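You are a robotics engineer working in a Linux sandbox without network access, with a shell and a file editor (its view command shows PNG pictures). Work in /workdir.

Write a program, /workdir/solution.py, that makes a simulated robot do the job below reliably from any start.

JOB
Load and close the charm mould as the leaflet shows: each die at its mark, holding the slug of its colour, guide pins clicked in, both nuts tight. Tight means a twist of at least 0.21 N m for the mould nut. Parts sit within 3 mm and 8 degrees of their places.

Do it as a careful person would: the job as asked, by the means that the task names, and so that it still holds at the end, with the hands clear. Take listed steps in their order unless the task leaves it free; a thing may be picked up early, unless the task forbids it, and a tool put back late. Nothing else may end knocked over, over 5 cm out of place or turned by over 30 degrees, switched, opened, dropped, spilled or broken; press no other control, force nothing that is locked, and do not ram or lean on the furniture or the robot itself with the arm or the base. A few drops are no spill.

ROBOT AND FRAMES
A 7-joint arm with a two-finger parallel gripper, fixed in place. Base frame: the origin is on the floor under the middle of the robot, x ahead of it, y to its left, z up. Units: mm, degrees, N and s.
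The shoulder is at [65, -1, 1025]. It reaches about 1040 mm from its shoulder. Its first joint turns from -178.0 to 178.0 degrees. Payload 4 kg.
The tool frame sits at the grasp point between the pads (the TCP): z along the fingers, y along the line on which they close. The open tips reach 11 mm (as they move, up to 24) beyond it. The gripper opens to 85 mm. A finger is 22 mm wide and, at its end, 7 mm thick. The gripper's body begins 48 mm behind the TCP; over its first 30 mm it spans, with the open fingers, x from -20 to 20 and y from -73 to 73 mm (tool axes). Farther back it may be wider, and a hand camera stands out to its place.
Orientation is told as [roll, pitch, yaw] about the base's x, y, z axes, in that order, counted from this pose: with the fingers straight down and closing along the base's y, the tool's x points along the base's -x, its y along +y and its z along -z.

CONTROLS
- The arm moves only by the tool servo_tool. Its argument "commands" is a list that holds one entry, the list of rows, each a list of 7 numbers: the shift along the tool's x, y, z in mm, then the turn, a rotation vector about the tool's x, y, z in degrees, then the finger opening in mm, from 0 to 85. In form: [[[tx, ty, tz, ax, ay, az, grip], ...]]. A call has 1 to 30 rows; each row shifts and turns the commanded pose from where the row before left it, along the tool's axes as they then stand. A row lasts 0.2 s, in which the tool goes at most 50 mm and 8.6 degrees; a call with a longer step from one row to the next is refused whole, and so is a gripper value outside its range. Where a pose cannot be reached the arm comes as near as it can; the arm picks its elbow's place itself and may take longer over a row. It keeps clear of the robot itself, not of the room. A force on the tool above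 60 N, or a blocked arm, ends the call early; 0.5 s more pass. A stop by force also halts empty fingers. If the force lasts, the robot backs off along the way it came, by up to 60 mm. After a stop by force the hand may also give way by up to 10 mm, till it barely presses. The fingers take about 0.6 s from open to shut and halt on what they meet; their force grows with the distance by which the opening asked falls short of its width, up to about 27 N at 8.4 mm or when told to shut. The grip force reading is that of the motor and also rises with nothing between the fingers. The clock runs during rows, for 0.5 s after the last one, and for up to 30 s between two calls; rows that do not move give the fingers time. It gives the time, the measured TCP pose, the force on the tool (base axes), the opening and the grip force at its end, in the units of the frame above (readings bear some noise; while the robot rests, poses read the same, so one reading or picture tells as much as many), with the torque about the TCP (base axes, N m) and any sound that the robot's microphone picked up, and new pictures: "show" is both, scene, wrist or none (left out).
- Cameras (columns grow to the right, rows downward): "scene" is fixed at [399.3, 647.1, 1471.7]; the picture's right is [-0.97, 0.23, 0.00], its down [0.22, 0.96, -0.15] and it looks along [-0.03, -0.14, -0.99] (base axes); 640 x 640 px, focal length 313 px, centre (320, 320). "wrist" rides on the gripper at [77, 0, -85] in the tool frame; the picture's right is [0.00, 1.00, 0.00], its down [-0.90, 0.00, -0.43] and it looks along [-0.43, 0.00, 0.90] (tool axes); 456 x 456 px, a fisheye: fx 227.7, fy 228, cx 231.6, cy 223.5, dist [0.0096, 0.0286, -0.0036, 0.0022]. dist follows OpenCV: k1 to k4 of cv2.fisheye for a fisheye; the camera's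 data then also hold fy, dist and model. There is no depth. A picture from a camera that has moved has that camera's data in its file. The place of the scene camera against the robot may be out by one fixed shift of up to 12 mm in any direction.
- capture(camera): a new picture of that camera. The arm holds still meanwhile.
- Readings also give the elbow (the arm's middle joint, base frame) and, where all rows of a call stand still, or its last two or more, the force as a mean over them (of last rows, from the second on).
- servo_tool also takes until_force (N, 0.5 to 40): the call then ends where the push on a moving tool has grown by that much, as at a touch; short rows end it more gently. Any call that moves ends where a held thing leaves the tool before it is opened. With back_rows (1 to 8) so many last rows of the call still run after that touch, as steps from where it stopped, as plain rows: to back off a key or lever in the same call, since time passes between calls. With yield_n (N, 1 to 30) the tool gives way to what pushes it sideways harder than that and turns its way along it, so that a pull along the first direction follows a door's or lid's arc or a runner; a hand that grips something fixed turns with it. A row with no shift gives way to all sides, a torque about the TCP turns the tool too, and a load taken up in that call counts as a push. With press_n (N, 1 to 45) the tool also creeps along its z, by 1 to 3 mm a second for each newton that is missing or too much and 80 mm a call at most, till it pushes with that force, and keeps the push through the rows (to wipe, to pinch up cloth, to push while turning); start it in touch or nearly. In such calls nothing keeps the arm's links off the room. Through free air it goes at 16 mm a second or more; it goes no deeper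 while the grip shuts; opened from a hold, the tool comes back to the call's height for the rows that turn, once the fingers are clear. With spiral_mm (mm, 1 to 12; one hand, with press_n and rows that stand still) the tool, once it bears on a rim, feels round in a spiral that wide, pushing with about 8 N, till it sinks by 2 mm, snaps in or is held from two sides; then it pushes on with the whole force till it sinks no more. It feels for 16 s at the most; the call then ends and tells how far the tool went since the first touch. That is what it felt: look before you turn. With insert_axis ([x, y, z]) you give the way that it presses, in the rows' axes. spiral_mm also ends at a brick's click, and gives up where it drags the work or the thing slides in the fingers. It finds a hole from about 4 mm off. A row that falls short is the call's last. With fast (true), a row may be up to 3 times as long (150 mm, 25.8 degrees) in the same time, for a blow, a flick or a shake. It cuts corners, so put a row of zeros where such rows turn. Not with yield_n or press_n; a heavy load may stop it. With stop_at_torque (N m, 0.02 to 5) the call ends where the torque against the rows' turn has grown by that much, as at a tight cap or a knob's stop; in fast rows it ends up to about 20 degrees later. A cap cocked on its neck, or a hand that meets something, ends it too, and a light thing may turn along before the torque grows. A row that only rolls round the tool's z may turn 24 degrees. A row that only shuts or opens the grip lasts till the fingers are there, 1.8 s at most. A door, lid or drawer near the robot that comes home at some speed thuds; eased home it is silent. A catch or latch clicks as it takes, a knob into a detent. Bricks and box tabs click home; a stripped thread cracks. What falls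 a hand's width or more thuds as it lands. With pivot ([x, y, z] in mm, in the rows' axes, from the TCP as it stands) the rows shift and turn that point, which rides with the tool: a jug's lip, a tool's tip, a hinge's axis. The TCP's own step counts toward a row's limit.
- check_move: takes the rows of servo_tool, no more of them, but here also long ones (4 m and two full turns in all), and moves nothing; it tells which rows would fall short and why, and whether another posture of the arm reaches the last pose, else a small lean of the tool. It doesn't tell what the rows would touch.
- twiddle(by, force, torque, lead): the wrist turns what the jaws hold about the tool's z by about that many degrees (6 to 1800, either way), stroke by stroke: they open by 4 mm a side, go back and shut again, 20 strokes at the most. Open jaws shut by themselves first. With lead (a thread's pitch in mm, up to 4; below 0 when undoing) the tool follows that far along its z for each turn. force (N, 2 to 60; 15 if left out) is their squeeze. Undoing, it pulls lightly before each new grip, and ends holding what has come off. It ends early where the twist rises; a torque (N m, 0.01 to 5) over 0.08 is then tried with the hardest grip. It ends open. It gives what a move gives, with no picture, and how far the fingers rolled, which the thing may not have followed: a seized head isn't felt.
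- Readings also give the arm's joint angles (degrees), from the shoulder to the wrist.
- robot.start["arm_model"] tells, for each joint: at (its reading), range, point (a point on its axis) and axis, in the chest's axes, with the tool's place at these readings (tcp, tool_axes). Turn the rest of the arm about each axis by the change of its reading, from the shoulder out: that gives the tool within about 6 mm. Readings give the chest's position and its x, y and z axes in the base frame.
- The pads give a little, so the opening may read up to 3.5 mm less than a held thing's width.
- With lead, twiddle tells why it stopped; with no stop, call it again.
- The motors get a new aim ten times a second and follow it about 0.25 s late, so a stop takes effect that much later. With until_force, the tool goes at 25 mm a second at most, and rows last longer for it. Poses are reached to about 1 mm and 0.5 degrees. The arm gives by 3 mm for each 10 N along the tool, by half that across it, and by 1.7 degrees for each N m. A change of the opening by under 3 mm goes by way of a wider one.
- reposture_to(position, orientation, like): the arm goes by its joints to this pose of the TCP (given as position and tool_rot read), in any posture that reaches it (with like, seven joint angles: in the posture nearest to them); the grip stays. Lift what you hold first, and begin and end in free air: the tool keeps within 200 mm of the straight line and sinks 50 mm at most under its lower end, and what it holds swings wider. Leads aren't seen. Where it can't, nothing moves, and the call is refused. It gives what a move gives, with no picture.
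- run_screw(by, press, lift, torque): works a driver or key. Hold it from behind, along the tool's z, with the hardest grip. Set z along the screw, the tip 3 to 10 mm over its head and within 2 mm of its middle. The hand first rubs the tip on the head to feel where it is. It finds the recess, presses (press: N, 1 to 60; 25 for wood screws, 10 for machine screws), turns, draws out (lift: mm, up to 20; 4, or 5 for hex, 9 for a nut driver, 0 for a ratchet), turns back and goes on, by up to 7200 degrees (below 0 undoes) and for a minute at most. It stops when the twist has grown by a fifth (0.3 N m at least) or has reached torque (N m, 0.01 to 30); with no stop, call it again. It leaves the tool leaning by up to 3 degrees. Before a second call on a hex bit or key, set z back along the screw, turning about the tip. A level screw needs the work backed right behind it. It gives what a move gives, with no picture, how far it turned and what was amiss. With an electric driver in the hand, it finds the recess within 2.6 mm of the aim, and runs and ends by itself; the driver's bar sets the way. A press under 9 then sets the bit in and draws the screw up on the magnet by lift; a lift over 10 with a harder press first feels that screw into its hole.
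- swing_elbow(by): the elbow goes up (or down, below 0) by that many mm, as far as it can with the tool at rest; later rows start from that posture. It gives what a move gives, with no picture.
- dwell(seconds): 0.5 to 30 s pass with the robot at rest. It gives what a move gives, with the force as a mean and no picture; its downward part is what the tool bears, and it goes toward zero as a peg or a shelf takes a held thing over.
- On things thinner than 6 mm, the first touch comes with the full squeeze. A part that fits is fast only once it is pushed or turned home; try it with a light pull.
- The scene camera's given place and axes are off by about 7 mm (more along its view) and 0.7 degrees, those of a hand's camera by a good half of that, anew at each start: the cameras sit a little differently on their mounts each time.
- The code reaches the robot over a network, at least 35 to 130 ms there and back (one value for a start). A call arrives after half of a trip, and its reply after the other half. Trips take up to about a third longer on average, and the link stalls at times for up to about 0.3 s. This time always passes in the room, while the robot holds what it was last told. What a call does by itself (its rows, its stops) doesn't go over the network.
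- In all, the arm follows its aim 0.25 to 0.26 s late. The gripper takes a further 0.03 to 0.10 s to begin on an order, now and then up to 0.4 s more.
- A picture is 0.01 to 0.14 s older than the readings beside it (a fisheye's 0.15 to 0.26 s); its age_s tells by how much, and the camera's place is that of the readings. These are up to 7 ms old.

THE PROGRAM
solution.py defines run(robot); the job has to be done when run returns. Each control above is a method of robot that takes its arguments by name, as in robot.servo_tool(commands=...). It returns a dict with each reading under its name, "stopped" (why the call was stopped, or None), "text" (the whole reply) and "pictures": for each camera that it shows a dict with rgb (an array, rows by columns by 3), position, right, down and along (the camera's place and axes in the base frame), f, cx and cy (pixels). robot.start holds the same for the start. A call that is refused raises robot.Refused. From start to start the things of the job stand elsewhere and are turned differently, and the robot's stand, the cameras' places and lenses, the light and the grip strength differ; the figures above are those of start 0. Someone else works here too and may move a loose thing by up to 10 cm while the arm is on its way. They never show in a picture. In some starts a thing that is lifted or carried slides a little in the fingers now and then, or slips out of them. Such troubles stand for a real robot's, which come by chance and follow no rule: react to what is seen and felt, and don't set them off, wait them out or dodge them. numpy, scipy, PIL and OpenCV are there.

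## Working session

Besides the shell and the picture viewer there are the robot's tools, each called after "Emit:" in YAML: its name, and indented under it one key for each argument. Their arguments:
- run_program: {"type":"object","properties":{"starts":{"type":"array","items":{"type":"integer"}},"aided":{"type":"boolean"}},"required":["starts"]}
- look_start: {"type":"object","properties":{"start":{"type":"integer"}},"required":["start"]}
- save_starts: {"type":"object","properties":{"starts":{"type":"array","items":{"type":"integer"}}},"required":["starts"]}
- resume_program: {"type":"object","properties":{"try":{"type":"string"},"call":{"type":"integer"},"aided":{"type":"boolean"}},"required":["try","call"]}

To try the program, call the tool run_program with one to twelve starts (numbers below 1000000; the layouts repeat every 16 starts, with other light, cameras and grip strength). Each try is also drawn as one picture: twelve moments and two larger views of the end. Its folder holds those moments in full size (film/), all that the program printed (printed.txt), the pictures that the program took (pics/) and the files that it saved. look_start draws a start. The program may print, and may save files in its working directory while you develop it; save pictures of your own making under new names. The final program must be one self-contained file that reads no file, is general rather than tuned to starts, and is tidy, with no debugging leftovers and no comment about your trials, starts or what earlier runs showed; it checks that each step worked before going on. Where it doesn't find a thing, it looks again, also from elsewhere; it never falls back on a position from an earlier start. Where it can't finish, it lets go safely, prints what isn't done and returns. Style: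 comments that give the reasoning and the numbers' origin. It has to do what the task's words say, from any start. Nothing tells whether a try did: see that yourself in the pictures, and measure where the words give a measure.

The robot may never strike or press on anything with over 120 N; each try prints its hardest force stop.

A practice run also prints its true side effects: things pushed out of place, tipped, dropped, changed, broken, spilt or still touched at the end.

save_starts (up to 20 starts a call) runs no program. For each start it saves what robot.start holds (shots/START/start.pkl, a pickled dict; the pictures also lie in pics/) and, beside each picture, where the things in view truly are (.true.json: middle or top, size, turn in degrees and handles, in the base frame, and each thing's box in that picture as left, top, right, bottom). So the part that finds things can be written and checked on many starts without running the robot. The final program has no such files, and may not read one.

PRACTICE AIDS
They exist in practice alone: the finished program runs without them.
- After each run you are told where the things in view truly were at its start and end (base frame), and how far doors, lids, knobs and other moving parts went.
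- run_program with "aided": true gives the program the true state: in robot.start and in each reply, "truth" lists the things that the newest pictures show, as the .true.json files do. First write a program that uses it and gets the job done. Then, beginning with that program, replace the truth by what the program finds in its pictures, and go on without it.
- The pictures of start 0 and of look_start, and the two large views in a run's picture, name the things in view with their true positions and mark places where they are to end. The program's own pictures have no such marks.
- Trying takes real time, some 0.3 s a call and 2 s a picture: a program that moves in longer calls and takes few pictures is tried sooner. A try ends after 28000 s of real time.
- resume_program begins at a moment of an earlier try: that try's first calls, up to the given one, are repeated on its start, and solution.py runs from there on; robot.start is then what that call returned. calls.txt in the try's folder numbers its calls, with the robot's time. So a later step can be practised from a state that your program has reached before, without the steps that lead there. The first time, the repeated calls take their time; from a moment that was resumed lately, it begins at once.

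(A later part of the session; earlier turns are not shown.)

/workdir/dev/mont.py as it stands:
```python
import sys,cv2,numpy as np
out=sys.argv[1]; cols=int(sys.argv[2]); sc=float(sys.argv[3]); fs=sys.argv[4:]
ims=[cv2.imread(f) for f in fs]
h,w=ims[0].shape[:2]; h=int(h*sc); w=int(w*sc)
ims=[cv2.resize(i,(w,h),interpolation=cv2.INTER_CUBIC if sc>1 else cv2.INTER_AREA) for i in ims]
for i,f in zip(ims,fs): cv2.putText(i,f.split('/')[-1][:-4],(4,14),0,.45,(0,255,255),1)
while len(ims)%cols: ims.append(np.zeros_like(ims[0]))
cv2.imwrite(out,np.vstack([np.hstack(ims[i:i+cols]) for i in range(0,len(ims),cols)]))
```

```bash
cd /workdir; sed -n 520,1180p solution.py
```

```text
    slope = norm(ndimage.gaussian_filter1d(np.sqrt(np.abs(profile)), 1.3, axis=1, order=1))
    weight = np.ones_like(slope)
    for colour in set(colours) - {""}:
        own = view.sample(colour, across[colours == colour])
        weight[colours == colour, 4:-4] = np.clip(own[:, :-8] - own[:, 8:], 0, 1) * 0.9 + 0.1
    weight *= view.sample("clear", across) > 0.5
    peak = (slope >= np.roll(slope, 1, 1)) & (slope > np.roll(slope, -1, 1)) & (np.abs(offsets) <= reach)
    # Grain makes slopes of about 0.004 a sample, the kit's edges 0.015 and more.
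    merit = peak * weight * np.sqrt(slope) * np.exp(-(offsets / reach) ** 2)
    k, rows = merit.argmax(1).clip(1, len(offsets) - 2), np.arange(len(uv))
    before, at, after = slope[rows, k - 1], slope[rows, k], slope[rows, k + 1]
    shift = offsets[k] + 0.25 * (after - before) / (2 * at - before - after + 1e-9)
    sights = view.rays(uv + np.clip(shift, -reach, reach)[:, None] * out) @ view.camera.R.T
    distinct = (merit[rows, k] > 0) * ramp(at, 0.004, 0.012) * ramp(weight[rows, k], -0.4, 0.55)
    return unit(np.cross(sights, directions)), distinct


def fit(thing, views, others=(), shift=(20, 20, 20), tilt=(30, 30, 30), reaches=(5, 3, 2), frame=np.eye(3)):
    """Moves the thing till its edges lie on those in the views; its score is the share of them that then do.

    shift and tilt say how far it may be from its present pose, along and about the frame's axes.
    """
    start = thing.pose
    stiffness = np.r_[1 / np.array(shift), 1 / np.radians(tilt)]
    thing.score = 0.0
    for reach in reaches:
        found = []
        for view in views:
            points, directions, colours = model_edges(thing, view, others)
            if len(points) >= 6:
                normals, distinct = picture_edges(view, points, directions, colours, reach)
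                normals *= (view.focal[0] / norm(points - view.camera.p))[:, None]
                found.append((thing.pose.inverse(points), normals, normals @ view.camera.p, distinct))
        if not found:
            break
        local, normals, offsets, distinct = map(np.concatenate, zip(*found))
        for _ in range(5):
            points = thing.pose(local)
            miss = dot(normals, points) - offsets
            weight = np.sqrt(distinct) / (1 + (miss / (0.45 * reach)) ** 2)
            rows = np.c_[normals @ frame, np.cross(points - thing.pose.p, normals) @ frame] * weight[:, None]
            moved = np.r_[(thing.pose.p - start.p) @ frame, np.radians(rotvec(thing.pose.R @ start.R.T)) @ frame]
            step = np.linalg.solve(rows.T @ rows + np.diag(stiffness ** 2), -rows.T @ (miss * weight) - stiffness ** 2 * moved)
            thing.pose = Pose(thing.pose.p + frame @ step[:3], turn(frame @ step[3:], np.degrees(1)) @ thing.pose.R)
        thing.score = np.sum(distinct * np.exp(-(miss / 1.0) ** 2)) / (len(miss) + 2)
    return thing.score


# ------------------------------------------------------------------------------------------- search

# Scores of fits: the kit's parts reach 0.6 to 0.95, from afar less; look-alikes stay under 0.6.
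FAINT, LIKELY, CERTAIN = 0.35, 0.5, 0.68
Blob = collections.namedtuple("Blob", "p cells lengthwise contrast")


class Volume:
    """For a grid over the table, how well the views agree that a cell has each colour.

    The agreement is a geometric mean: it lets one of many views be blocked, but wants at least two.
    """

    STEP = 2.5

    def __init__(self, views, low, high, heights):
        self.views = views
        ticks = [heights] + [np.arange(low[k], high[k], self.STEP) for k in (1, 0)]
        self.points = np.stack(np.meshgrid(*map(np.float32, ticks), indexing="ij")[::-1], -1)
        count = np.zeros(self.points.shape[:3], np.float32)
        self.agreement = {colour: np.zeros_like(count) for colour in views[0].maps if colour != "clear"}
        for view, k in itertools.product(views, range(len(heights))):
            uv = view.project(self.points[k]).astype(np.float32)
            seen = view.sample("clear", uv) > 0.99
            count[k] += seen
            for colour, total in self.agreement.items():
                total[k] += np.log(view.sample(colour, uv) + 0.08) * seen
        for total in self.agreement.values():
            total[:] = (np.exp(total / np.maximum(count, 1)) - 0.08) * (count >= 2)

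    def blobs(self, colour, size, least):
        """The patches of about this size that stand out, the clearest first."""
        volume, sigma = self.agreement[colour], size / 4 / self.STEP
        near, far = (ndimage.gaussian_filter(volume, (0.8, s, s), mode="constant") for s in (sigma, 2.5 * sigma))
        bump = near - far
        cells = np.argwhere((bump == ndimage.maximum_filter(bump, (5, 7, 7))) & (bump > least))
        found = []
        for k, j, i in sorted(cells.tolist(), key=lambda cell: -bump[tuple(cell)])[:150]:
            patches, _ = ndimage.label(volume[k] > 0.5 * volume[k, j, i])
            patch = self.points[k][patches == patches[j, i]].astype(float)
            patch = patch[norm(patch - self.points[k, j, i]) < 70]
            lengthwise = np.linalg.svd(patch - patch.mean(0), full_matrices=False)[2][0]
            # A part stands out to nearly every side, unlike a corner or a strip of something larger.
            inner, outer = (ndimage.map_coordinates(volume[k], (ring(share * size / self.STEP, 0, j, i)[1:, :2]).T, order=1)
                            for share in (0.66, 1.64))
            found.append(Blob(self.points[k, j, i].astype(float), patch, heading(lengthwise), np.percentile(inner - outer, 30)))
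        return found


def nearest(views, point):
    return sorted(views, key=lambda view: norm(view.camera.p - point))[:7]


def best_fit(kind, colour, poses, views, others, reaches=(5, 4), **options):
    """The thing that fits best when started from each of the poses."""
    tries = [Thing(kind, pose, colour) for pose in poses]
    views = nearest(views, poses[0].p)
    for thing in tries:
        fit(thing, views, others, reaches=reaches, **options)
    best = max(tries, key=lambda thing: thing.score)
    fit(best, views, others, reaches=(3, 2), **options)
    return best


def find_base(volume):
    """The base shows by its marks in a row, of which one may be missed; they also tell whose pocket is which."""
    marks = [(colour, blob.p) for colour in COLOURS for blob in volume.blobs(colour, 14, 0.02)[:30] if len(blob.cells) < 70]
    slots = np.array([[x, MARK_Y, 0] for x in POCKETS])
    guesses = []
    for (_, a), (_, b) in itertools.permutations(marks, 2):
        for i, j in ((0, 3), (0, 2), (1, 3)):
            if abs(norm((b - a)[:2]) - (POCKETS[j] - POCKETS[i])) < 6:
                R = turn(UP, heading(b - a))
                pose = Pose((a + b) / 2 - R @ (slots[i] + slots[j]) / 2, R)
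                votes = len({colour for colour, p in marks if norm((pose(slots) - p) * [1, 1, 0.5]).min() < 7})
                if votes >= 3:
                    guesses.append((votes, pose))
    found = []
    for _, pose in sorted(guesses, key=lambda guess: -guess[0])[:10]:
        found.append(best_fit(BASE, None, [pose], volume.views, (), tilt=(0.3, 0.3, 5)))
        if found[-1].score > 0.7:
            break
    base = max((base for base in found if base.score > 0.5), key=lambda base: base.score, default=None)
    if not base:
        raise Setback("the mould base is not to be seen")
    spots = base.pose(slots[:, None] + ring(5, 0, count=6))
    tints = {colour: sum(view.sample(colour, view.project(spots)).mean(1) for view in volume.views) for colour in COLOURS}
    base.marks = max(itertools.permutations(COLOURS), key=lambda order: sum(tints[c][k] for k, c in enumerate(order)))
    return base


def find_board(volume, table, centre, reach):
    """The rectangle of the board's size with much wood inside it, little around it, and edges that fit.

    Brown paper looks like wood, so places beyond the reach from the centre count less. The plate's place is left out.
    """
    top = np.abs(volume.points[:, 0, 0, 2] - table - 8).argmin()
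    wood, points = volume.agreement["wood"][top, ::2, ::2], volume.points[top, ::2, ::2]
    window = np.dstack(np.mgrid[-46:47, -46:47][::-1]) * 2 * volume.STEP
    yaws, matches = np.arange(0, 360, 3), []
    for yaw in yaws:
        local = window @ turn(UP, yaw)[:2, :2]
        outside = (np.abs(local) - BOARD.solids[0].half[:2]).max(-1)
        inner = (outside < 0) & ((np.abs(local - RAILS[:2]) - PLATE.solids[0].half[:2]).max(-1) > 8)
        outer = (outside > 0) & (outside < 15)
        matches.append(cv2.filter2D(wood, -1, inner / inner.sum() - outer / outer.sum(), borderType=cv2.BORDER_CONSTANT))
    match = np.max(matches, axis=0) - ramp(norm((points - centre)[..., :2]), reach, reach + 300)
    yaws = yaws[np.argmax(matches, axis=0)]
    peaks = sorted(map(tuple, np.argwhere(match == ndimage.maximum_filter(match, 7))), key=lambda cell: -match[cell])[:4]
    boards = {cell: best_fit(BOARD, None, [Pose([*points[cell][:2], table + 4.5], turn(UP, yaws[cell]))], volume.views, (),
                             shift=(9, 9, 1), tilt=(0.05, 0.05, 3)) for cell in peaks}
    return boards[max(peaks, key=lambda cell: match[cell] + boards[cell].score)]


def standing_pins(places, views, others):
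    """Pins fitted upright at each of the places, the best first."""
    pins = [best_fit(PIN, None, [Pose(p)], views, others, shift=(4, 4, 1), tilt=(1, 1, 1)) for p in places]
    return sorted(pins, key=lambda pin: -pin.score)


def socket_places(board):
    return [board.pose((x, y, 4.5 + PIN.top)) for x, y in SOCKETS]


def orient_board(board, views):
    """The pins in their sockets tell which end of the board is which."""
    ends = [Thing(BOARD, board.pose @ Pose((0, 0, 0), turn(UP, yaw))) for yaw in (0, 180)]
    board.pose = max(ends, key=lambda end: sum(pin.score for pin in standing_pins(socket_places(end), views, [end]))).pose


def find_leaflet(cloud, table, views, toward):
    """The steep plane through most of the high feature points, and its end on the side of the point toward."""
    high = cloud[(cloud[:, 2] > table + 70) & (cloud[:, 2] < table + 290)]
    if len(high) < 20:
        return None
    trios = high[np.random.default_rng(0).integers(len(high), size=(600, 3))]
    normals = unit(np.cross(trios[:, 1] - trios[:, 0], trios[:, 2] - trios[:, 0]))
    on_plane = (np.abs(high @ normals.T - dot(normals, trios[:, 0])) < 4) & (np.abs(normals[:, 2]) < 0.6) & (norm(normals) > 0.5)
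    points = high[on_plane[:, on_plane.sum(0).argmax()]]
    if len(points) < 20:
        return None
    middle = points.mean(0)
    normal = np.linalg.svd(points - middle, full_matrices=False)[2][2]
    across = unit(np.cross(normal, UP))
    across *= np.sign(across @ (toward - middle))
    upward = np.cross(across, normal)
    upward *= np.sign(upward[2])
    length, _, height = 2 * LEAFLET.solids[0].half
    # The print ends a little short of the sheet; the fit finds the edge itself.
    middle = middle + across * (np.percentile((points - middle) @ across, 97) - length / 2)
    middle = middle + upward * ((table - middle[2]) / upward[2] + height / 2)
    R = np.c_[across, np.cross(upward, across), upward]
    return best_fit(LEAFLET, None, [Pose(middle + across * s, R) for s in range(0, 70, 10)], views, (),
                    shift=(10, 3, 3), tilt=(2, 0.5, 2), frame=R)


def lying_pins(volume, table):
    """Poses at which the views agree on streaks of a pin's size, and how well: steel has no colour to go by."""
    step, found = 1.5, []
    low, high = volume.points[0, 0, 0], volume.points[0, -1, -1]
    grid = np.dstack(np.meshgrid(np.arange(low[0], high[0], step), np.arange(low[1], high[1], step), 0.0)).astype(np.float32)
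    window = np.dstack(np.mgrid[-32:33, -32:33][::-1]) * step
    # It lies on the table, the board, the loose plate or the base.
    for floor in (0, 9, 17, BASE_HEIGHT):
        grid[..., 2] = table + floor + PIN.width / 2
        streaks, total = 0, 0.3
        for view in volume.views:
            uv = view.project(grid)
            flat = np.sqrt(np.abs(view.sample("rgb", uv)))
            slope = (cv2.Sobel(flat, -1, 1, 0) + 1j * cv2.Sobel(flat, -1, 0, 1)) / 8
            weight = (view.sample("clear", uv) > 0.99) * (200 / np.maximum(norm(grid - view.camera.p), 200)) ** 2
            # Squared as complex numbers, opposite slopes add up; those of wood grain stay under 0.025.
            streaks = streaks + weight * (slope ** 2).sum(-1) / ((np.abs(slope) ** 2).sum(-1) + 0.025 ** 2)
            total = total + weight
        for way in range(0, 180, 10):
            long, wide = np.abs(window @ turn(UP, way)[:2, :2]).transpose(2, 0, 1)
            on, beyond, beside = (long < 25) & (wide < 6), (np.abs(long - 40) < 8) & (wide < 6), (long < 25) & (np.abs(wide - 11) < 3)
            match = cv2.filter2D(np.float32(-(streaks / total * np.exp(-2j * np.radians(way))).real), -1,
                                 on / on.sum() - 0.7 * beyond / beyond.sum() - 0.2 * beside / beside.sum())
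            found += [(match[j, i], Pose(grid[j, i], turn(UP, way) @ turn(Y, 90)))
                      for j, i in np.argwhere((match > 0.2) & (match == cv2.dilate(match, np.ones((15, 15)))))]
    found = sorted(found, key=lambda entry: -entry[0])[:400]
    return [(match, pose) for k, (match, pose) in enumerate(found)
            if all(norm((pose.p - better.p)[:2]) > 10 for _, better in found[:k])]


def unlike_steel(pin, views, others):
    """Edges alone may be those of a shadow or a strip of wood; a pin also shows nearly whole and has no colour."""
    axis = pin.pose(np.outer(np.linspace(-24, 24, 13), UP))
    views = [view for view in nearest(views, pin.pose.p) if view.sample("clear", view.project(axis)).mean() > 0.5]
    shown, whole = (sum(len(model_edges(pin, view, hiding)[0]) for view in views) + 1 for hiding in (others, ()))
    tints = [max(view.sample(name, view.project(axis)).mean() for name in ("wood", *COLOURS)) for view in views]
    return 0.4 * ramp(shown / whole, 0.8, 0.2) + 0.3 * ramp(np.mean(tints or 1), 0.15, 0.6)


def starting_poses(kind, blob, stance):
    """Where fits may start for a blob."""
    if kind is PLATE and stance in ("standing", "propped") and len(blob.cells) > 60:
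        tips = [(0, 0)] if stance == "standing" else itertools.product((-12, 0, 12), (-10, -5, 0, 5, 10))
        return [Pose(blob.cells.mean(0), turn(UP, blob.lengthwise) @ turn(X, roll) @ turn(Y, pitch)) @ Pose(-UP * z)
                for roll, pitch in tips for z in (10, 18)]
    if kind is PLATE or kind is PIN and stance != "standing":
        return []
    if stance == "lying":
        return [Pose(blob.p, turn(UP, yaw) @ turn(Y, 90)) for yaw in range(0, 180 if kind.round else 360, 30)]
    places, tips, yaws = [blob.p], [np.eye(3)], [0] if kind.round else (0, 22, 45, 67)
    if stance == "beside":
        # A shadow or glare may draw a blob aside.
        places, yaws = blob.p + ring(14, 0, count=6)[1:], yaws[::2]
< truncated lines 258-393 >
...   """What speaks against a tool pose: strain on the arm, there and on the way in, a slant, and crowding."""
    slant = angle(pose.R[:, 2], -UP)
    if slant > 85:
        return np.inf
    cost = arm.strain(pose.p, pose.R) + (slant / 40) ** 2
    if np.isfinite(cost):
        cost += relief.crowding(pose(points))
    if np.isfinite(cost):
        cost += arm.strain(pose.p + UP * lift, pose.R)
    return float(cost)


def staleness(pose, tried):
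    """Tool axes that were tried in vain cost more, so that another try is also another way."""
    return sum(2 * ramp(norm(rotvec(pose.R.T @ R)), 40, 0) for R in tried)


def alike(kind, pose, flips=False):
    """The poses in which a thing of this kind fills the same space."""
    step = 15 if kind.round else 90 if kind is DIE else 180
    sides = (0, 180) if flips and kind.round else (0,)
    return [pose @ Pose((0, 0, 0), turn(X, side) @ turn(UP, yaw)) for side in sides for yaw in range(0, 360, step)]


def lies(thing):
    return abs(thing.pose.R[2, 2]) < 0.6


def resting(kind, spot, R):
    """The pose with these axes in which a thing has its lowest point at the spot's height."""
    return Pose(spot - UP * (kind.corners @ R[2]).min(), R)


def grips(kind, leans, bites=(1.0, 0.75), half=None):
    """Tool poses in a thing's frame that close along its y, each with a cost for how little the pads cover
    of a strip that reaches by half to either side of its middle."""
    tip = fingertip(kind.width)
    half = half or (4.0 if kind.round else 10.0)
    strip = np.stack(np.meshgrid(np.linspace(-half, half, 9), 0, kind.top - np.linspace(0, kind.bite, 12)), -1).reshape(-1, 3)
    for lean in leans:
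        R = hand_axes(0, lean)
        side = 1 if lean <= 0 else -1
        low_corner = R @ [11 * side, 0, tip]
        # Leaning, the pad's low corner has to come nearer to the thing's axis for the pad to cover that.
        places = {11} if lean == 0 else {5, 8} if abs(lean) < 40 else {-1, 2, 3.4, 5, 8, 12}
        for aside, bite in itertools.product(places, bites):
            grip = Pose([-aside * side, 0, kind.top - bite * kind.bite] - low_corner, R)
            local = grip.inverse(strip)
            cover = np.mean((np.abs(local[:, 0]) <= 11.01) & (local[:, 2] <= tip + 0.01))
            if cover > 0.18:
                yield grip, 4 * (1 - cover) ** 2 + (1 - cover)


def plan_move(arm, relief, thing, seats, tried):
    """The cheapest way, if there is one, to take the thing to one of the seats: (its pose, grip, seat)."""
    kind = thing.kind
    poses = alike(kind, thing.pose, flips=True)
    taking, leaving = hand_points(kind.width, kind.width + 11), hand_points(kind.width, kind.width + 7)
    present = arm.unwound_yaw(arm.aim)
    # A lying part is stood up by a hand that leans one way to take it and the other way to set it.
    slight, steep = (0, 12, -12, 22, -22, 33, -33), (45, -45, 57, -57, 68, -68, 77, -77)
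    for leans in (steep, slight) if lies(thing) else (slight, steep):
        best = (np.inf, None)
        for grip, weakness in grips(kind, leans):
            picks, places = [pose @ grip for pose in poses], [seat @ grip for seat in seats]
            pick_costs = np.array([pose_cost(arm, relief, pose, taking) + staleness(pose, tried) for pose in picks])
            if weakness + pick_costs.min() >= best[0]:
                continue
            place_costs = np.array([pose_cost(arm, relief, pose, leaving) for pose in places])
            pick_yaws, place_yaws = (np.array([arm.unwound_yaw(pose) for pose in side]) for side in (picks, places))
            costs = (weakness + (pick_costs + np.abs(pick_yaws - present) / 500)[:, None] + place_costs
                     + np.abs(pick_yaws[:, None] - place_yaws) / 400)
            i, j = np.unravel_index(costs.argmin(), costs.shape)
            if costs[i, j] < best[0]:
                best = (costs[i, j], (poses[i], grip, seats[j]))
        if best[1]:
            break
    return best[1]


def plan_shift(arm, relief, thing, spots, tried):
    """A way, if there is one, to move an awkward part to one of the roomy spots: (grip, its width, the tool's pose over the spot).

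    Any two opposite sides will do. The part keeps its stance, but a die that is upside down is rolled onto its side.
    """
    kind = thing.kind
    roll = kind is DIE and thing.pose.R[2, 2] < -0.6
    picks = [(np.inf,)]
    for pose, (axis, width) in itertools.product(alike(kind, thing.pose), ((1, kind.width), (2, 2 * kind.top))):
        if abs(pose.R[2, axis]) < 0.14 and kind is not PLATE:
            # On the round side of a lying part the tips must pass its middle. A pin may be taken by a free end,
            # while its ends themselves slip from the pads easily.
            barrel = kind.round and axis == 1 and lies(thing)
            span = kind.top + 2 if barrel else 9
            leans, depths = (45, -45) if roll else (0, 15, -15, 32, -32), (3.5, 2.5) if barrel else (4, 2, 0, -3)
            for yaw, lean, share, depth in itertools.product((-90, 90), leans, np.linspace(-1, 1, 9), depths):
                R = hand_axes(heading(pose.R[:, axis]) + yaw, lean)
                pick = Pose(pose.p + R @ [share * span, 0, depth - fingertip(width)], R)
                cost = pose_cost(arm, relief, pick, hand_points(width, width + 8)) + staleness(pick, tried)
                picks.append((cost + 1.7 * share ** 2 - depth / 5 + 4 * (width > 50), pick, width, lean))
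    if np.isinf(min(pick[0] for pick in picks)):
        return None
    _, pick, width, lean = min(picks, key=lambda pick: pick[0])
    grip, best = thing.pose.inverse @ pick, (np.inf, None)
    for spot, yaw in itertools.product(spots, range(0, 360, 30)):
        R = hand_axes(yaw, -lean if roll else lean) @ grip.R.T
        place = resting(kind, spot, R) @ grip
        # A lying part is next taken by a hand that leans toward its top, which is easiest toward the robot.
        cost = pose_cost(arm, relief, place, hand_points(width, width + 7)) - R[:2, 2] @ unit(arm.shoulder - spot)[:2]
        best = min(best, (cost, place), key=lambda option: option[0])
    return best[1] and (grip, width, best[1])


def plan_strokes(arm, relief, places, firm):
    """The grip and the yaws, clockwise, that turn a nut at these places best.

    The nut grips like an octagon, so strokes of whole eighths of a turn keep the pads on its flats.
    On its stud it stands over the narrower collar, so the tips may reach below it. Long strokes are best to
    spin it. A firm grip covers the flats out to their corners, or a twist would squeeze the nut from the pads.
    """
    points = hand_points(NUT.width, NUT.width + NUT_ROOM)
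    yaws = arm.bearing(places[0]) - 180 + np.arange(150, -151, -7.5)
    best = (0.0, None)
    for grip, weakness in grips(NUT, (0, 12, -12, 22, -22, 30, -30, 37, -37, 44, -44), (1.0, 0.75, 1.3, 1.7), 7 if firm else 4):
        # An upright hand turns by its last joint alone, which is faster and keeps it better centred.
        ease = (2.0 if grip.R[2, 2] < -0.999 else -grip.R[2, 2]) / (1 + (12 if firm else 1) * weakness)
        if ease * 30 ** 0.7 <= best[0]:
            continue
        costs = np.array([max(pose_cost(arm, relief, Pose(p, turn(UP, yaw)) @ grip, points, lift=NUT_LIFT) for p in places)
                          for yaw in yaws])
        for steps in range(6, 31, 6):
            for first in range(len(yaws) - steps):
                span = slice(first, first + steps + 1)
                merit = ease * steps ** 0.7 / (1 + 0.2 * costs[span].mean())
                if costs[span].max() < 4.5 and merit > best[0]:
                    best = (merit, (grip, yaws[span]))
    if not best[1]:
        raise Setback("there is no room to turn the nut")
    return best[1]


def plan_route(arm, relief, points, goal, hub, loaded):
    """Poses that carry the points of hand and load to above the goal, as low as is safe.

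    The hand turns on the way, or else at one end or over the hub, whichever keeps it lowest.
    """
    start, best = arm.aim, (np.inf, None)
    hub = np.array([*hub[:2], max(start.p[2], goal.p[2])])
    for stops in ([], [Pose(start.p, goal.R)], [Pose(goal.p, start.R)], [Pose(hub, start.R), Pose(hub, goal.R)]):
        ends = [start, *stops, goal]
        poses = [start] + [pose for a, b in zip(ends, ends[1:]) for pose in arm.path(a, b, step=18, degrees=4)]
        rises = ndimage.maximum_filter1d([relief.rise(pose(points), CARRY if loaded else CRUISE) for pose in poses], 5)
        # A load comes down where it may, by up to 12 mm from one pose to the next.
        count = np.arange(len(poses))
        rises = np.maximum(rises, -12 * loaded * np.minimum(count, count[::-1]))
        poses = [pose + UP * rise for pose, rise in zip(poses, rises)]
        strain = arm.strain(np.array([pose.p for pose in poses]), np.array([pose.R for pose in poses]))
        cost = len(poses) + max(pose.p[2] for pose in poses) / 2 + 10 * min(strain.max(), 4) + 60 * np.isinf(strain).sum()
        best = min(best, (cost, poses[:-1:2] + poses[-1:]), key=lambda option: option[0])
    return best[1]


# -------------------------------------------------------------------------------------------- bench

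# First views, all with the fingertips above the leaflet: the TCP's bearing and distance from the shoulder, the
# hand's yaw from that bearing, its lean, and a further tilt outward. Varied yaws and leans are what calibrates
# the camera; the first three lie close together so that the leaflet's print can be matched between them.
OVERVIEW = ((88, 560, -50, 0, 30), (83, 560, -45, 0, 30), (78, 560, -40, 0, 30), (45, 520, -45, -20, 0),
            (55, 560, -120, 0, 0), (50, 580, -190, 22, 0), (25, 500, -260, 0, 0))
OVERVIEW_HEIGHT = 1095.0
HANDY = 620.0     # with the fingers down, the arm serves the whole board if its middle is about this near to the shoulder
LENS = np.array([77.0, 0.0, -85.0])
KIT = {(PLATE, None): 1, **{(kind, colour): 1 for kind in (DIE, SLUG) for colour in COLOURS},
       (NUT, None): 2, (COLLAR, None): 2, (PIN, None): 2}


class Bench:
    """What is known of the table, and the moves that look at it and get about over it."""

    def __init__(self, robot):
        self.arm = Arm(robot)
        picture = robot.start["pictures"]["wrist"]
        axes = np.array([picture[key] for key in ("right", "down", "along")]).T
        self.mount = Pose((np.array(picture["position"]) - robot.start["position"]) @ axes)
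        self.aside = self.table = self.base = self.board = self.leaflet = None
        self.parts, self.first_views, self.first_parts = [], [], []
        self.spot = None      # where the work is, and so where to look first if it goes wrong
        self.let_downs = []   # places where a part was thought to be and could not be taken
        self.held = self.held_width = self.in_hand = None

    def things(self, without=None):
        """All that stands on the table; what is home moves with the base."""
        for part in self.parts:
            if part.seat:
                part.pose = self.base.pose @ part.seat
        return [thing for thing in (self.base, self.board, self.leaflet, *self.parts)
                if thing and thing is not without and thing is not self.held]

    def relief(self, without=None):
        return Relief(self.things(without), self.table)

    def grips(self, width):
        """Whether the jaws stand at this width; the pads give by up to 3.5 mm, on a pin by less."""
        return -min(3.5, 0.2 * width) < self.arm.width - width < 2.5

    def check(self, went=True):
        if self.held:
            if not self.grips(self.held_width):
                self.spot = (self.spot + self.arm.pose.p) / 2
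                raise Setback(f"the {self.held} slipped out")
            self.spot = self.arm.pose(self.in_hand.p)
        if not went:
            raise Setback(f"the arm was stopped: {self.arm.reply['stopped'] or 'out of reach'}")

    def look(self, poses=()):
        """Goes through the poses and takes a picture, after a rest: it may be 0.26 s old, and the arm as late."""
        self.check(self.arm.follow(poses, still=2, show="wrist"))
        view = View(self.arm.reply, self.mount)
        if self.held:
            self.held.pose = view.tool @ self.in_hand
        return view

    def travel(self, goal, opening=None):
        """Goes up and across to the goal, or to as near above it as is roomy, and looks from there."""
        arm = self.arm
        points = hand_points(round(arm.width), round(opening or arm.width))[::3]
        if self.held:
            points = np.vstack([points, self.in_hand(self.held.kind.skin[::5])])
        route = plan_route(arm, self.relief(), points, goal, self.board.pose.p, bool(self.held))
        if route[0].p[2] > arm.aim.p[2] + 3:
            self.check(arm.move(route[0], step=25))
        arm.square_elbow()
        if opening is not None:
            arm.opening = opening
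        return self.look([pose for a, b in zip([arm.aim] + route[1:], route[1:]) for pose in arm.path(a, b)])

    def withdraw(self):
        """Goes to high over the board."""
        middle = self.board.pose.p
        self.travel(Pose([*middle[:2], OVERVIEW_HEIGHT], hand_axes(self.arm.bearing(middle) - 120)))

    def view_of(self, target, offset, yaw=None):
        """Looks at the target from about the offset, with the hand beside the line of sight; a list of one view or none."""
        arm, relief, points = self.arm, self.relief(), hand_points(6)[::3]
        yaw = arm.unwound_yaw(arm.aim) if yaw is None else arm.bearing(target) + yaw
        best = (np.inf, None)
        for way, lean, inward in itertools.product(range(0, 360, 20), (-25, 0, 25), (0, 80)):
            R = hand_axes(way, lean)
            eye = offset + inward * unit((arm.shoulder - target) * [1, 1, 0])
            pose = Pose(target + eye - R @ LENS, R)
            rise = max(relief.rise(pose(points)), 0)
            pose += UP * rise
            # The fingers hide the picture from 30 degrees off the tool's axis on; it is sharpest at 25.
            cost = (arm.strain(pose.p, R) + (angle(-eye, R @ [-0.1, 0, 1]) / 25) ** 2 + rise / 20 + inward / 20
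                    + abs(arm.unwound_yaw(pose) - yaw) / 80)
            best = min(best, (cost, pose), key=lambda option: option[0])
        return [self.travel(best[1], opening=6)] if best[1] else []

    def views_round(self, target, height, ways):
        """Views from the sides, counted from the target's bearing, 25 degrees off the vertical."""
        target = np.array([*target[:2], min(target[2], self.table + 50)])
        return [view for way in ways for view in self.view_of(target, height * (UP + 0.45 * turn(UP, self.arm.bearing(target) + way) @ X))]

    def overview(self, stations):
        arm, views = self.arm, []
        arm.opening = 6.0
        for bearing, distance, yaw, lean, tilt in stations:
            bearing += self.aside
            p = arm.shoulder + distance * turn(UP, bearing) @ X
```

```bash
cd /workdir; ls runs/024_start157/pics/*.png | wc -l; python3 dev/mont.py /tmp/m157.png 4 0.8 $(ls runs/024_start157/pics/*_wrist.png | tail -12)
```

```text
138
```

View /tmp/m157.png

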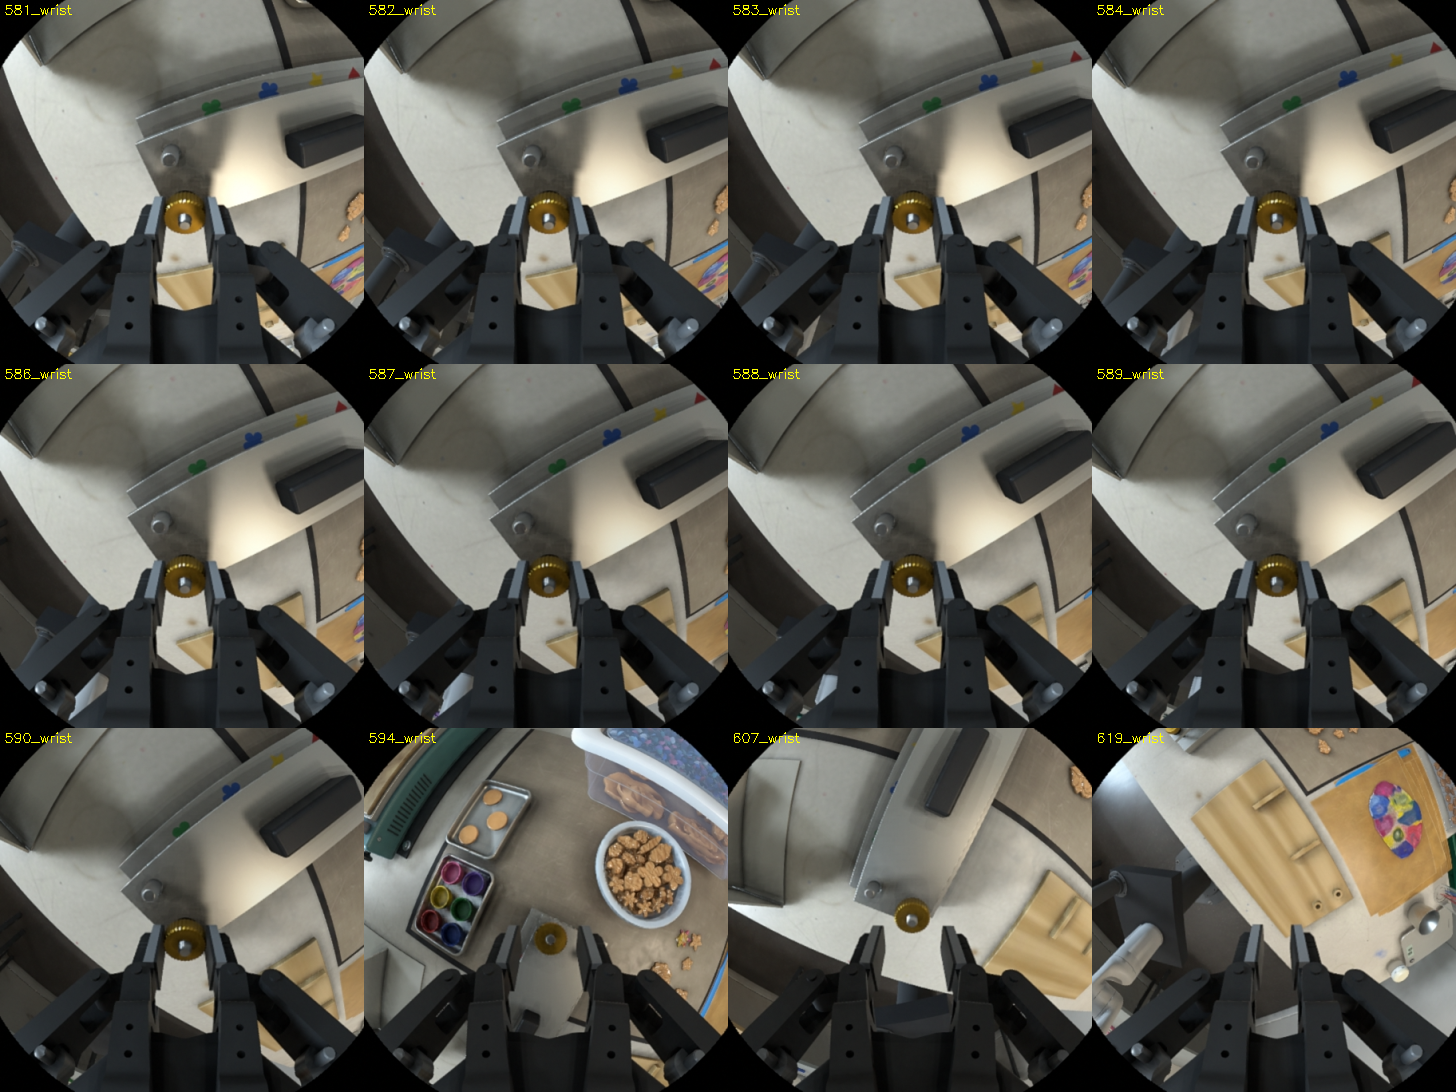

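```bash
cd /workdir; sed -n 1180,1520p solution.py
```

```text
            p = arm.shoulder + distance * turn(UP, bearing) @ X
            R = turn(turn(UP, bearing + 20) @ -Y, tilt) @ hand_axes(bearing + yaw, lean)
            arm.square_elbow()
            arm.move(Pose([*p[:2], OVERVIEW_HEIGHT], R), still=2, show="wrist")
            if arm.reply["pictures"]:
                views.append(View(arm.reply, self.mount))
        return views

    def close_views(self):
        """Views from about 210 mm up, round the board and over the base."""
        board = self.board.pose
        outward = board.R[:, 1] * np.sign(board.R[:, 1] @ (board.p - self.arm.shoulder))
        left = np.cross(UP, outward)
        sights = [(board.p + left * aside + outward * (across / 3 - 20), UP * 215 + outward * across * 0.8, yaw)
                  for aside, across, yaw in ((-140, -70, -260), (-130, 50, -190), (0, -80, -120), (20, 50, -180),
                                             (150, -80, -260), (170, 40, -150))]
        near, far = sorted(self.base.pose([(-70, 0, 0), (70, 0, 0)]), key=lambda end: norm(end - board.p))
        return [view for sight in sights + [(near, UP * 200, -100), (far, UP * 200, -190)] for view in self.view_of(*sight)]

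    def survey(self, aside):
        """The first look at everything, from stations that lie so many degrees aside."""
        self.aside = aside
        self.arm.shift(UP * max(OVERVIEW_HEIGHT - self.arm.aim.p[2], 1))
        wide = self.overview(OVERVIEW)
        self.mount, cloud = calibrate(wide, self.mount)
        heights = cloud[:, 2]
        self.table = np.percentile(heights[np.abs(heights - np.median(heights)) < 45], 20)
        volume = Volume(wide, self.arm.shoulder[:2] - 150, self.arm.shoulder[:2] + 880, self.table + np.arange(6, 40, 4))
        self.base = find_base(volume)
        self.table = self.base.pose.p[2] - BASE_HEIGHT
        self.board = find_board(volume, self.table, self.arm.shoulder, HANDY)
        if self.board.score < FAINT:
            raise Setback("the board with the parts is not to be seen")
        self.leaflet = find_leaflet(cloud, self.table, wide, self.base.pose.p)
        close = self.close_views()
        views = wide + close
        self.mount, _ = calibrate(views, self.mount)
        fit(self.base, views, tilt=(0.3, 0.3, 3), reaches=(4, 3, 2))
        self.table = self.base.pose.p[2] - BASE_HEIGHT
        self.board.pose.p[2] = self.table + 4.5
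        fit(self.board, views, shift=(9, 9, 0.1), tilt=(0.05, 0.05, 3))
        orient_board(self.board, views)
        self.parts, self.spot = [], self.board.pose.p
        self.search(self.volume(views[3:]))
        if sum(part.score > part.kind.sure for part in self.parts) < sum(KIT.values()):
            self.take_stock(0)
        self.first_views, self.first_parts = views, [part.copy() for part in self.parts if part.score > part.kind.sure]

    def volume(self, views):
        middles = np.array([self.base.pose.p[:2], self.board.pose.p[:2]])
        return Volume(views, middles.min(0) - 330, middles.max(0) + 330, self.table + np.arange(2, 75, 7))

    def changes(self, thing, views):
        """How unlike the first views the thing's place looks in those taken from the same stations since."""
        skin = thing.pose(thing.kind.skin[::len(thing.kind.skin) // 60])
        changes = []
        for pair in itertools.product(self.first_views, views):
            if norm(pair[0].camera.p - pair[1].camera.p) < 12:
                seen = np.all([view.sample("clear", view.project(skin)) > 0.99 for view in pair], axis=0)
                then, now = (np.sqrt(np.abs(view.sample("rgb", view.project(skin)))) for view in pair)
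                if seen.mean() > 0.7:
                    changes.append(norm(now - then)[seen].mean())
        return changes

    def remoteness(self, p):
        return min(self.base.distance(p), self.board.distance(p))

    def free_to_visit(self, p):
        """Farther out stand tall things that are not in the height map."""
        return self.remoteness(p) < 160 and not (self.leaflet and self.leaflet.distance(p) < 90)

    def doubt(self, thing, views):
        """Look-alikes lie far from the base and the board, are printed on the leaflet, or lay there already
        while the real parts were elsewhere."""
        p = thing.pose.p
        doubt = 0.2 * ramp(self.remoteness(p), 70, 220) + 0.05 * sum(norm(p - place) < 12 for place in self.let_downs)
        if self.leaflet:
            doubt += 0.3 * ramp(self.leaflet.distance(p), 12, 6)
        known = [part for part in self.first_parts if str(part) == str(thing) and norm(part.pose.p - p) > 10]
        if len(known) == KIT[thing.kind, thing.colour]:
            # Grain and blur alone make a change of about 0.04, steel on steel 0.11, any other part 0.2 and more.
            doubt += np.interp(np.median(self.changes(thing, views) or 0.08), (0.06, 0.1, 0.2), (0.3, 0, -0.1))
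        return doubt

    def search(self, volume):
        """Finds the parts of the kit that are not accounted for, and returns the finds that need a better look."""
        def lacking(kind, colour=None):
            return KIT[kind, colour] - sum(part.kind is kind and part.colour == colour for part in self.parts)

        doubt = functools.partial(self.doubt, views=volume.views)
        places = socket_places(self.board) + [self.base.pose((x, y, PIN.seat + 5)) for x, y in PIN_HOLES]
        pins = standing_pins([p for p in places if all(part.distance(p) > 0 for part in self.parts)], volume.views, self.things())
        finds = [pin for pin in pins[:lacking(PIN)] if pin.score > LIKELY]
        self.parts += finds
        for kind, colour in KIT:
            if lacking(kind, colour):
                found = find_parts(volume, kind, colour, self.things(), self.relief(), lacking(kind, colour), doubt)
                self.parts += [part for part in found if part.score > LIKELY]
                finds += found
        return [part for part in finds if part.score < part.kind.sure + 0.1]

    def take_stock(self, attempt):
        """Looks at the spot and the whole bench, at each attempt from other sides, and finds again whatever has moved."""
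        ways = 70 * attempt + np.array([-100, 100, 180])
        views = self.views_round(self.spot, 150, ways) + self.close_views()
        volume = self.volume(views)
        if not self.follow_base(views):
            self.find_base_again(volume)
        if fit(self.board, views, self.things(), shift=(9, 9, 0.1), tilt=(0.05, 0.05, 3)) < 0.4:
            way, self.board = self.board.pose.R[:, 0], find_board(volume, self.table, self.board.pose.p, 100)
            self.board.pose = max(alike(BOARD, self.board.pose), key=lambda pose: pose.R[:, 0] @ way)
        for part in [part for part in self.parts if not part.seat]:
            fit(part, nearest(views, part.pose.p), self.things(), shift=(3, 3, 3), tilt=(5, 5, 5), reaches=(4, 3, 2))
            # A pin's outline fits nearly as well anywhere along its axis, so it is always sought anew.
            if part.score < part.kind.sure or part.kind is PIN:
                self.parts.remove(part)
            else:
                rest(part, views, self.things(), self.table)
        # What is missing or fits poorly is sought again, with views from farther out and from close by.
        poor, spots = self.search(volume), [self.spot]
        for wider in (True, False):
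            unseen = [p for p in (part.pose.p for part in poor) if norm((spots - p)[:, :2]).min() > 40 and self.free_to_visit(p)]
            wider &= bool(poor) or len(self.parts) < sum(KIT.values())
            if wider:
                self.withdraw()
                views += self.overview(OVERVIEW[2:])
            for place in unseen[:2]:
                spots.append(place)
                views += self.views_round(place, 150, ways)
            if wider or unseen:
                self.parts = [part for part in self.parts if part not in poor]
                poor = self.search(self.volume(views))
        self.let_downs += [part.pose.p for part in poor if part not in self.parts]

    def follow_base(self, views):
        """Measures the base near where it was: it is loose, and every touch may shift it a little."""
        before, hiding = self.base.pose, self.things(self.base) + [self.held] * bool(self.held)
        if fit(self.base, nearest(views, before.p), hiding, shift=(3, 3, 0.1), tilt=(0.05, 0.05, 1), reaches=(4, 2, 2)) > 0.6:
            return True
        starts = [before @ Pose((x, y, 0), turn(UP, yaw)) for x in (-6, 0, 6) for y in (-6, 0, 6) for yaw in (-2, 0, 2)]
        # A tight nut turns it about that stud.
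        starts += [before.turned(turn(UP, yaw), before((x, y, 0))) for x, y in STUDS for yaw in (-4, -8, -12)]
        found = best_fit(BASE, None, starts, views, hiding, shift=(5, 5, 0.1), tilt=(0.05, 0.05, 2))
        self.base.pose = found.pose if found.score > 0.45 else before
        return found.score > 0.45

    def find_base_again(self, volume):
        """By its marks, or by the plate's handle once the plate covers them."""
        before = self.base.pose
        if any(part.kind is PLATE and part.seat for part in self.parts):
            guesses = [Pose(blob.cells.mean(0), turn(UP, blob.lengthwise)) for blob in volume.blobs("dark", PLATE.width, 0.05)
                       if blob.p[2] > before.p[2] + PLATE.seat + 4 and norm(blob.p - before.p) < 170][:5]
        else:
            guesses = [find_base(volume).pose]
        for guess in guesses:
            pose = max(alike(BASE, guess), key=lambda pose: pose.R[:, 0] @ before.R[:, 0])
            self.base.pose = Pose([*pose.p[:2], before.p[2]], pose.R)
            if self.follow_base(volume.views):
                return
        self.base.pose = before
        raise Setback("the mould is not to be seen")


# ---------------------------------------------------------------------------------------------- job

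TRIES = 8
CATCH = 6.0       # how far over its seat a pin meets its catch
PITCH = 1.25
NUT_HOME = 46.8   # a nut's height over the base when it meets its collar on a level plate
TIGHT = 0.21      # the twist asked for
NOISE = 0.04      # the scatter of one torque reading


class Job(Bench):
    def __init__(self, robot):
        super().__init__(robot)
        self.origin = None   # the tool's pose where the held thing was taken
        self.attempt = 0     # how often the present step has failed
        self.tried = []      # the tool's axes in the grips tried for it
        self.strokes = {}    # for each nut, the grips and the yaws with which it is spun and tightened
        self.hard = set()    # the nuts that are so tight that they would only turn the loose base

    # ---- taking and setting parts

    def take(self, thing, grip, width, room):
        """Grips the thing across this width, with the jaws opened wider by room, and lifts it."""
        arm, self.spot = self.arm, thing.pose.p
        view = self.travel(thing.pose @ grip + UP * 45, opening=width + room)
        if fit(thing, [view], self.things(), shift=(3, 3, 0.1), tilt=(0.1, 0.1, 4)) < thing.kind.sure - 0.15:
            self.let_downs.append(thing.pose.p)
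            raise Setback(f"the {thing} is not where it was")
        goal = thing.pose @ grip
        self.tried.append(goal.R)
        bite = thing.pose(thing.kind.corners)[:, 2].max() - goal(hand_points(width))[:, 2].min()
        self.check(arm.settle(goal + UP * (bite + 8)))
        # Beside a lying pin the tips go so deep that they may touch what it lies on.
        if not arm.shift(UP * (goal.p - arm.pose.p), until_force=5, still=1):
            self.check(arm.pose.p[2] < goal.p[2] + 2)
            arm.shift(UP * 0.5)
        arm.grip(0)
        if not self.grips(width):
            self.let_downs.append(thing.pose.p)
            raise Setback(f"the jaws did not close on the {thing}")
        self.held, self.held_width, self.origin = thing, width, arm.pose
        # The pads centre and square what they hold.
        self.in_hand = Pose(arm.pose.inverse(thing.pose.p) * [1, 0, 1], grip.R.T)
        self.check(arm.shift(UP * 24, step=8))

    def put_down(self, place):
        """Sets the held thing down by feel, with the tool at about this pose."""
        self.travel(place + UP * 25)
        self.arm.settle(place + UP * 18)
        if self.held.kind is PIN and not lies(self.held):
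            self.lower(place)
        else:
            self.arm.shift(-UP * 24, step=4, until_force=3.5)
        self.let_go()

    def shift_plate(self, side):
        """A dropped pin may roll against or under the loose plate, which then makes way as far as its rails allow."""
        plate = next((part for part in self.parts if part.kind is PLATE), None)
        places = alike(PLATE, self.board.pose @ Pose(RAILS + [0, 24 * side, 4]))
        plan = plate and plan_move(self.arm, self.relief(plate), plate, places, ())
        if plan:
            plate.pose, grip, place = plan
            self.take(plate, grip, PLATE.width, room=11)
            self.put_down(place @ grip)

    def set_aside(self, thing, relief):
        """Moves an awkward part to where the board is roomiest, and if it lies, stands it up there if it can."""
        kind = thing.kind
        spots = [self.board.pose((x, y, 4.5)) for x in range(-140, 91, 33) for y in (-50, 0, 50)]
        others = [other for other in self.things(thing) if other is not self.board]
        spots = sorted(spots, key=lambda spot: -min(other.distance(spot) for other in others))[:4]
        # Let go 25 degrees short of upright, a squat part drops onto its foot, and the hand need not lean so far.
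        stands = [resting(kind, spot, turn(UP, yaw) @ turn(Y, tip)) for spot in spots for yaw in range(0, 360, 30) for tip in (-25, 25)]
        plan = lies(thing) and kind is not PIN and plan_move(self.arm, relief, thing, stands, self.tried)
        if plan:
            thing.pose, grip, stand = plan
            self.take(thing, grip, kind.width, room=11)
            self.put_down(stand @ grip)
            self.parts.remove(thing)
        elif plan := plan_shift(self.arm, relief, thing, spots, self.tried):
            grip, width, place = plan
            self.take(thing, grip, width, room=8)
            self.put_down(place)
        else:
            across = self.board.pose.inverse(thing.pose.p)[1] - RAILS[1]
            if abs(across) < 70:
                self.shift_plate(-np.sign(across))
            raise Setback(f"there was no room to grip the {thing}")
        raise Setback(f"the {thing} had to be set aside first")

    def fetch(self, thing, seat):
        """Takes the thing in a grip that also suits its seat, and returns the seat as turned for that grip."""
        relief, seats = self.relief(thing), alike(thing.kind, self.base.pose @ seat)
        # A pin cannot be stood up first, so it goes from lying straight into its hole.
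        plan = (thing.kind is PIN or not lies(thing)) and plan_move(self.arm, relief, thing, seats, self.tried)
        if not plan:
            self.set_aside(thing, relief)
        thing.pose, grip, seat = plan
        self.take(thing, grip, thing.kind.width, room=11)
        return self.base.pose.inverse @ seat

    def check_grip(self, view):
        """Measures the held thing. The camera rides with it and can hardly tell depth from tilt, so the place
        known from the grip stands unless a slide explains the picture much better."""
        thing = self.held
        frame = np.c_[np.cross(view.tool.R[:, 1], UP), view.tool.R[:, 1], UP]
        steady = best_fit(thing.kind, thing.colour, [thing.pose], [view], (), frame=frame, shift=(0.15, 0.1, 0.1), tilt=(0.02,) * 3)
        slid = best_fit(thing.kind, thing.colour, [thing.pose + -UP * by for by in (0, 3, 6)], [view], (), frame=frame,
                        shift=(0.15, 0.1, 4), tilt=(0.02, 1, 0.02))
        pixels = norm(view.project(slid.pose(thing.kind.corners)) - view.project(steady.pose(thing.kind.corners))).max()
        thing.pose = (slid if slid.score > steady.score + 0.2 and pixels > 2.5 else steady).pose
        self.in_hand = view.tool.inverse @ thing.pose

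    def check_base(self, *views):
        if not self.follow_base(views):
            raise Setback("the base is not where it was")

    def bring(self, seat):
        """Holds the thing just over its seat, and returns the tool's pose for it to sit there."""
        arm, kind = self.arm, self.held.kind

        def goal():
            return self.base.pose @ seat @ self.in_hand.inverse

        # The plate would hide the whole base, so with it the look is taken from the side.
        across = self.base.pose.R[:, 1]
        aside = across * np.sign(across @ (self.board.pose.p - self.base.pose.p)) * (105 if kind is PLATE else 0)
        view = self.travel(goal() + UP * (kind.depth + 14) + aside)
        self.check_grip(view)
        self.check_base(view)
        if kind is PLATE:
            self.check(arm.move(goal() + UP * (kind.depth + 14), step=20))
        elif arm.aim.p[2] > goal().p[2] + kind.depth + 20 and goal()(LENS)[2] > self.base.pose.p[2] + 70:
            # A nearer look is truer, unless a steep lean brings the camera down to a grazing angle.
            self.check_base(self.look(arm.path(arm.aim, goal() + UP * (kind.depth + 10), step=20)))
        self.check(arm.settle(goal() + UP * (kind.depth + 3)))
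        return goal()

    def wiggle(self, radius):
        """Presses lightly while circling and rocking, till four holes all find their pins and studs."""
        start = self.arm.aim
        poses = [(start + radius * np.sqrt(s) * (turn(UP, 1080 * s) @ X)).turned(turn(UP, 0.8 * np.sin(10 * np.pi * s)), start.p)
                 for s in np.linspace(0, 1, 26, endpoint=False)]
        self.arm.press(2.5, -UP, poses + [start])

    def dab(self, floor):
        """Feels for the hole till the tool sinks under this height, first the way in which the rim pushes.

        Dabs leave the loose base, and a pin that is held by its very end, where they are; rubbing would not.
        """
        arm = self.arm
        middle = arm.pose + UP * 2.5
        way = heading(np.array(arm.reply["contact_force"]))
        for radius, aside in itertools.product((1.7, 3.3), (0, 50, -50, 100, -100, 155, -155)):
            arm.follow([arm.aim + UP * 3, middle + radius * (turn(UP, way + aside) @ X)])
            arm.shift(UP * (floor - 2 - middle.p[2]), step=1.5, until_force=3)
            self.check()
            if arm.pose.p[2] < floor:
                return

    def lower(self, goal):
        """Lowers the held thing by feel, and returns how far short of the goal it stays."""
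        arm, kind = self.arm, self.held.kind

        def short():
            self.check()
            return arm.pose.p[2] - goal.p[2]

        def sink(newtons):
            arm.shift(-UP * (short() + 3), step=2 if kind is PIN else 4, until_force=newtons)

        sink(3.5)
        if kind is PLATE:
            for radius in (1.2, 2, 3, 2):
                if short() > 2:
                    self.wiggle(radius)
        else:
            on_rim = 0.8 * kind.depth
```

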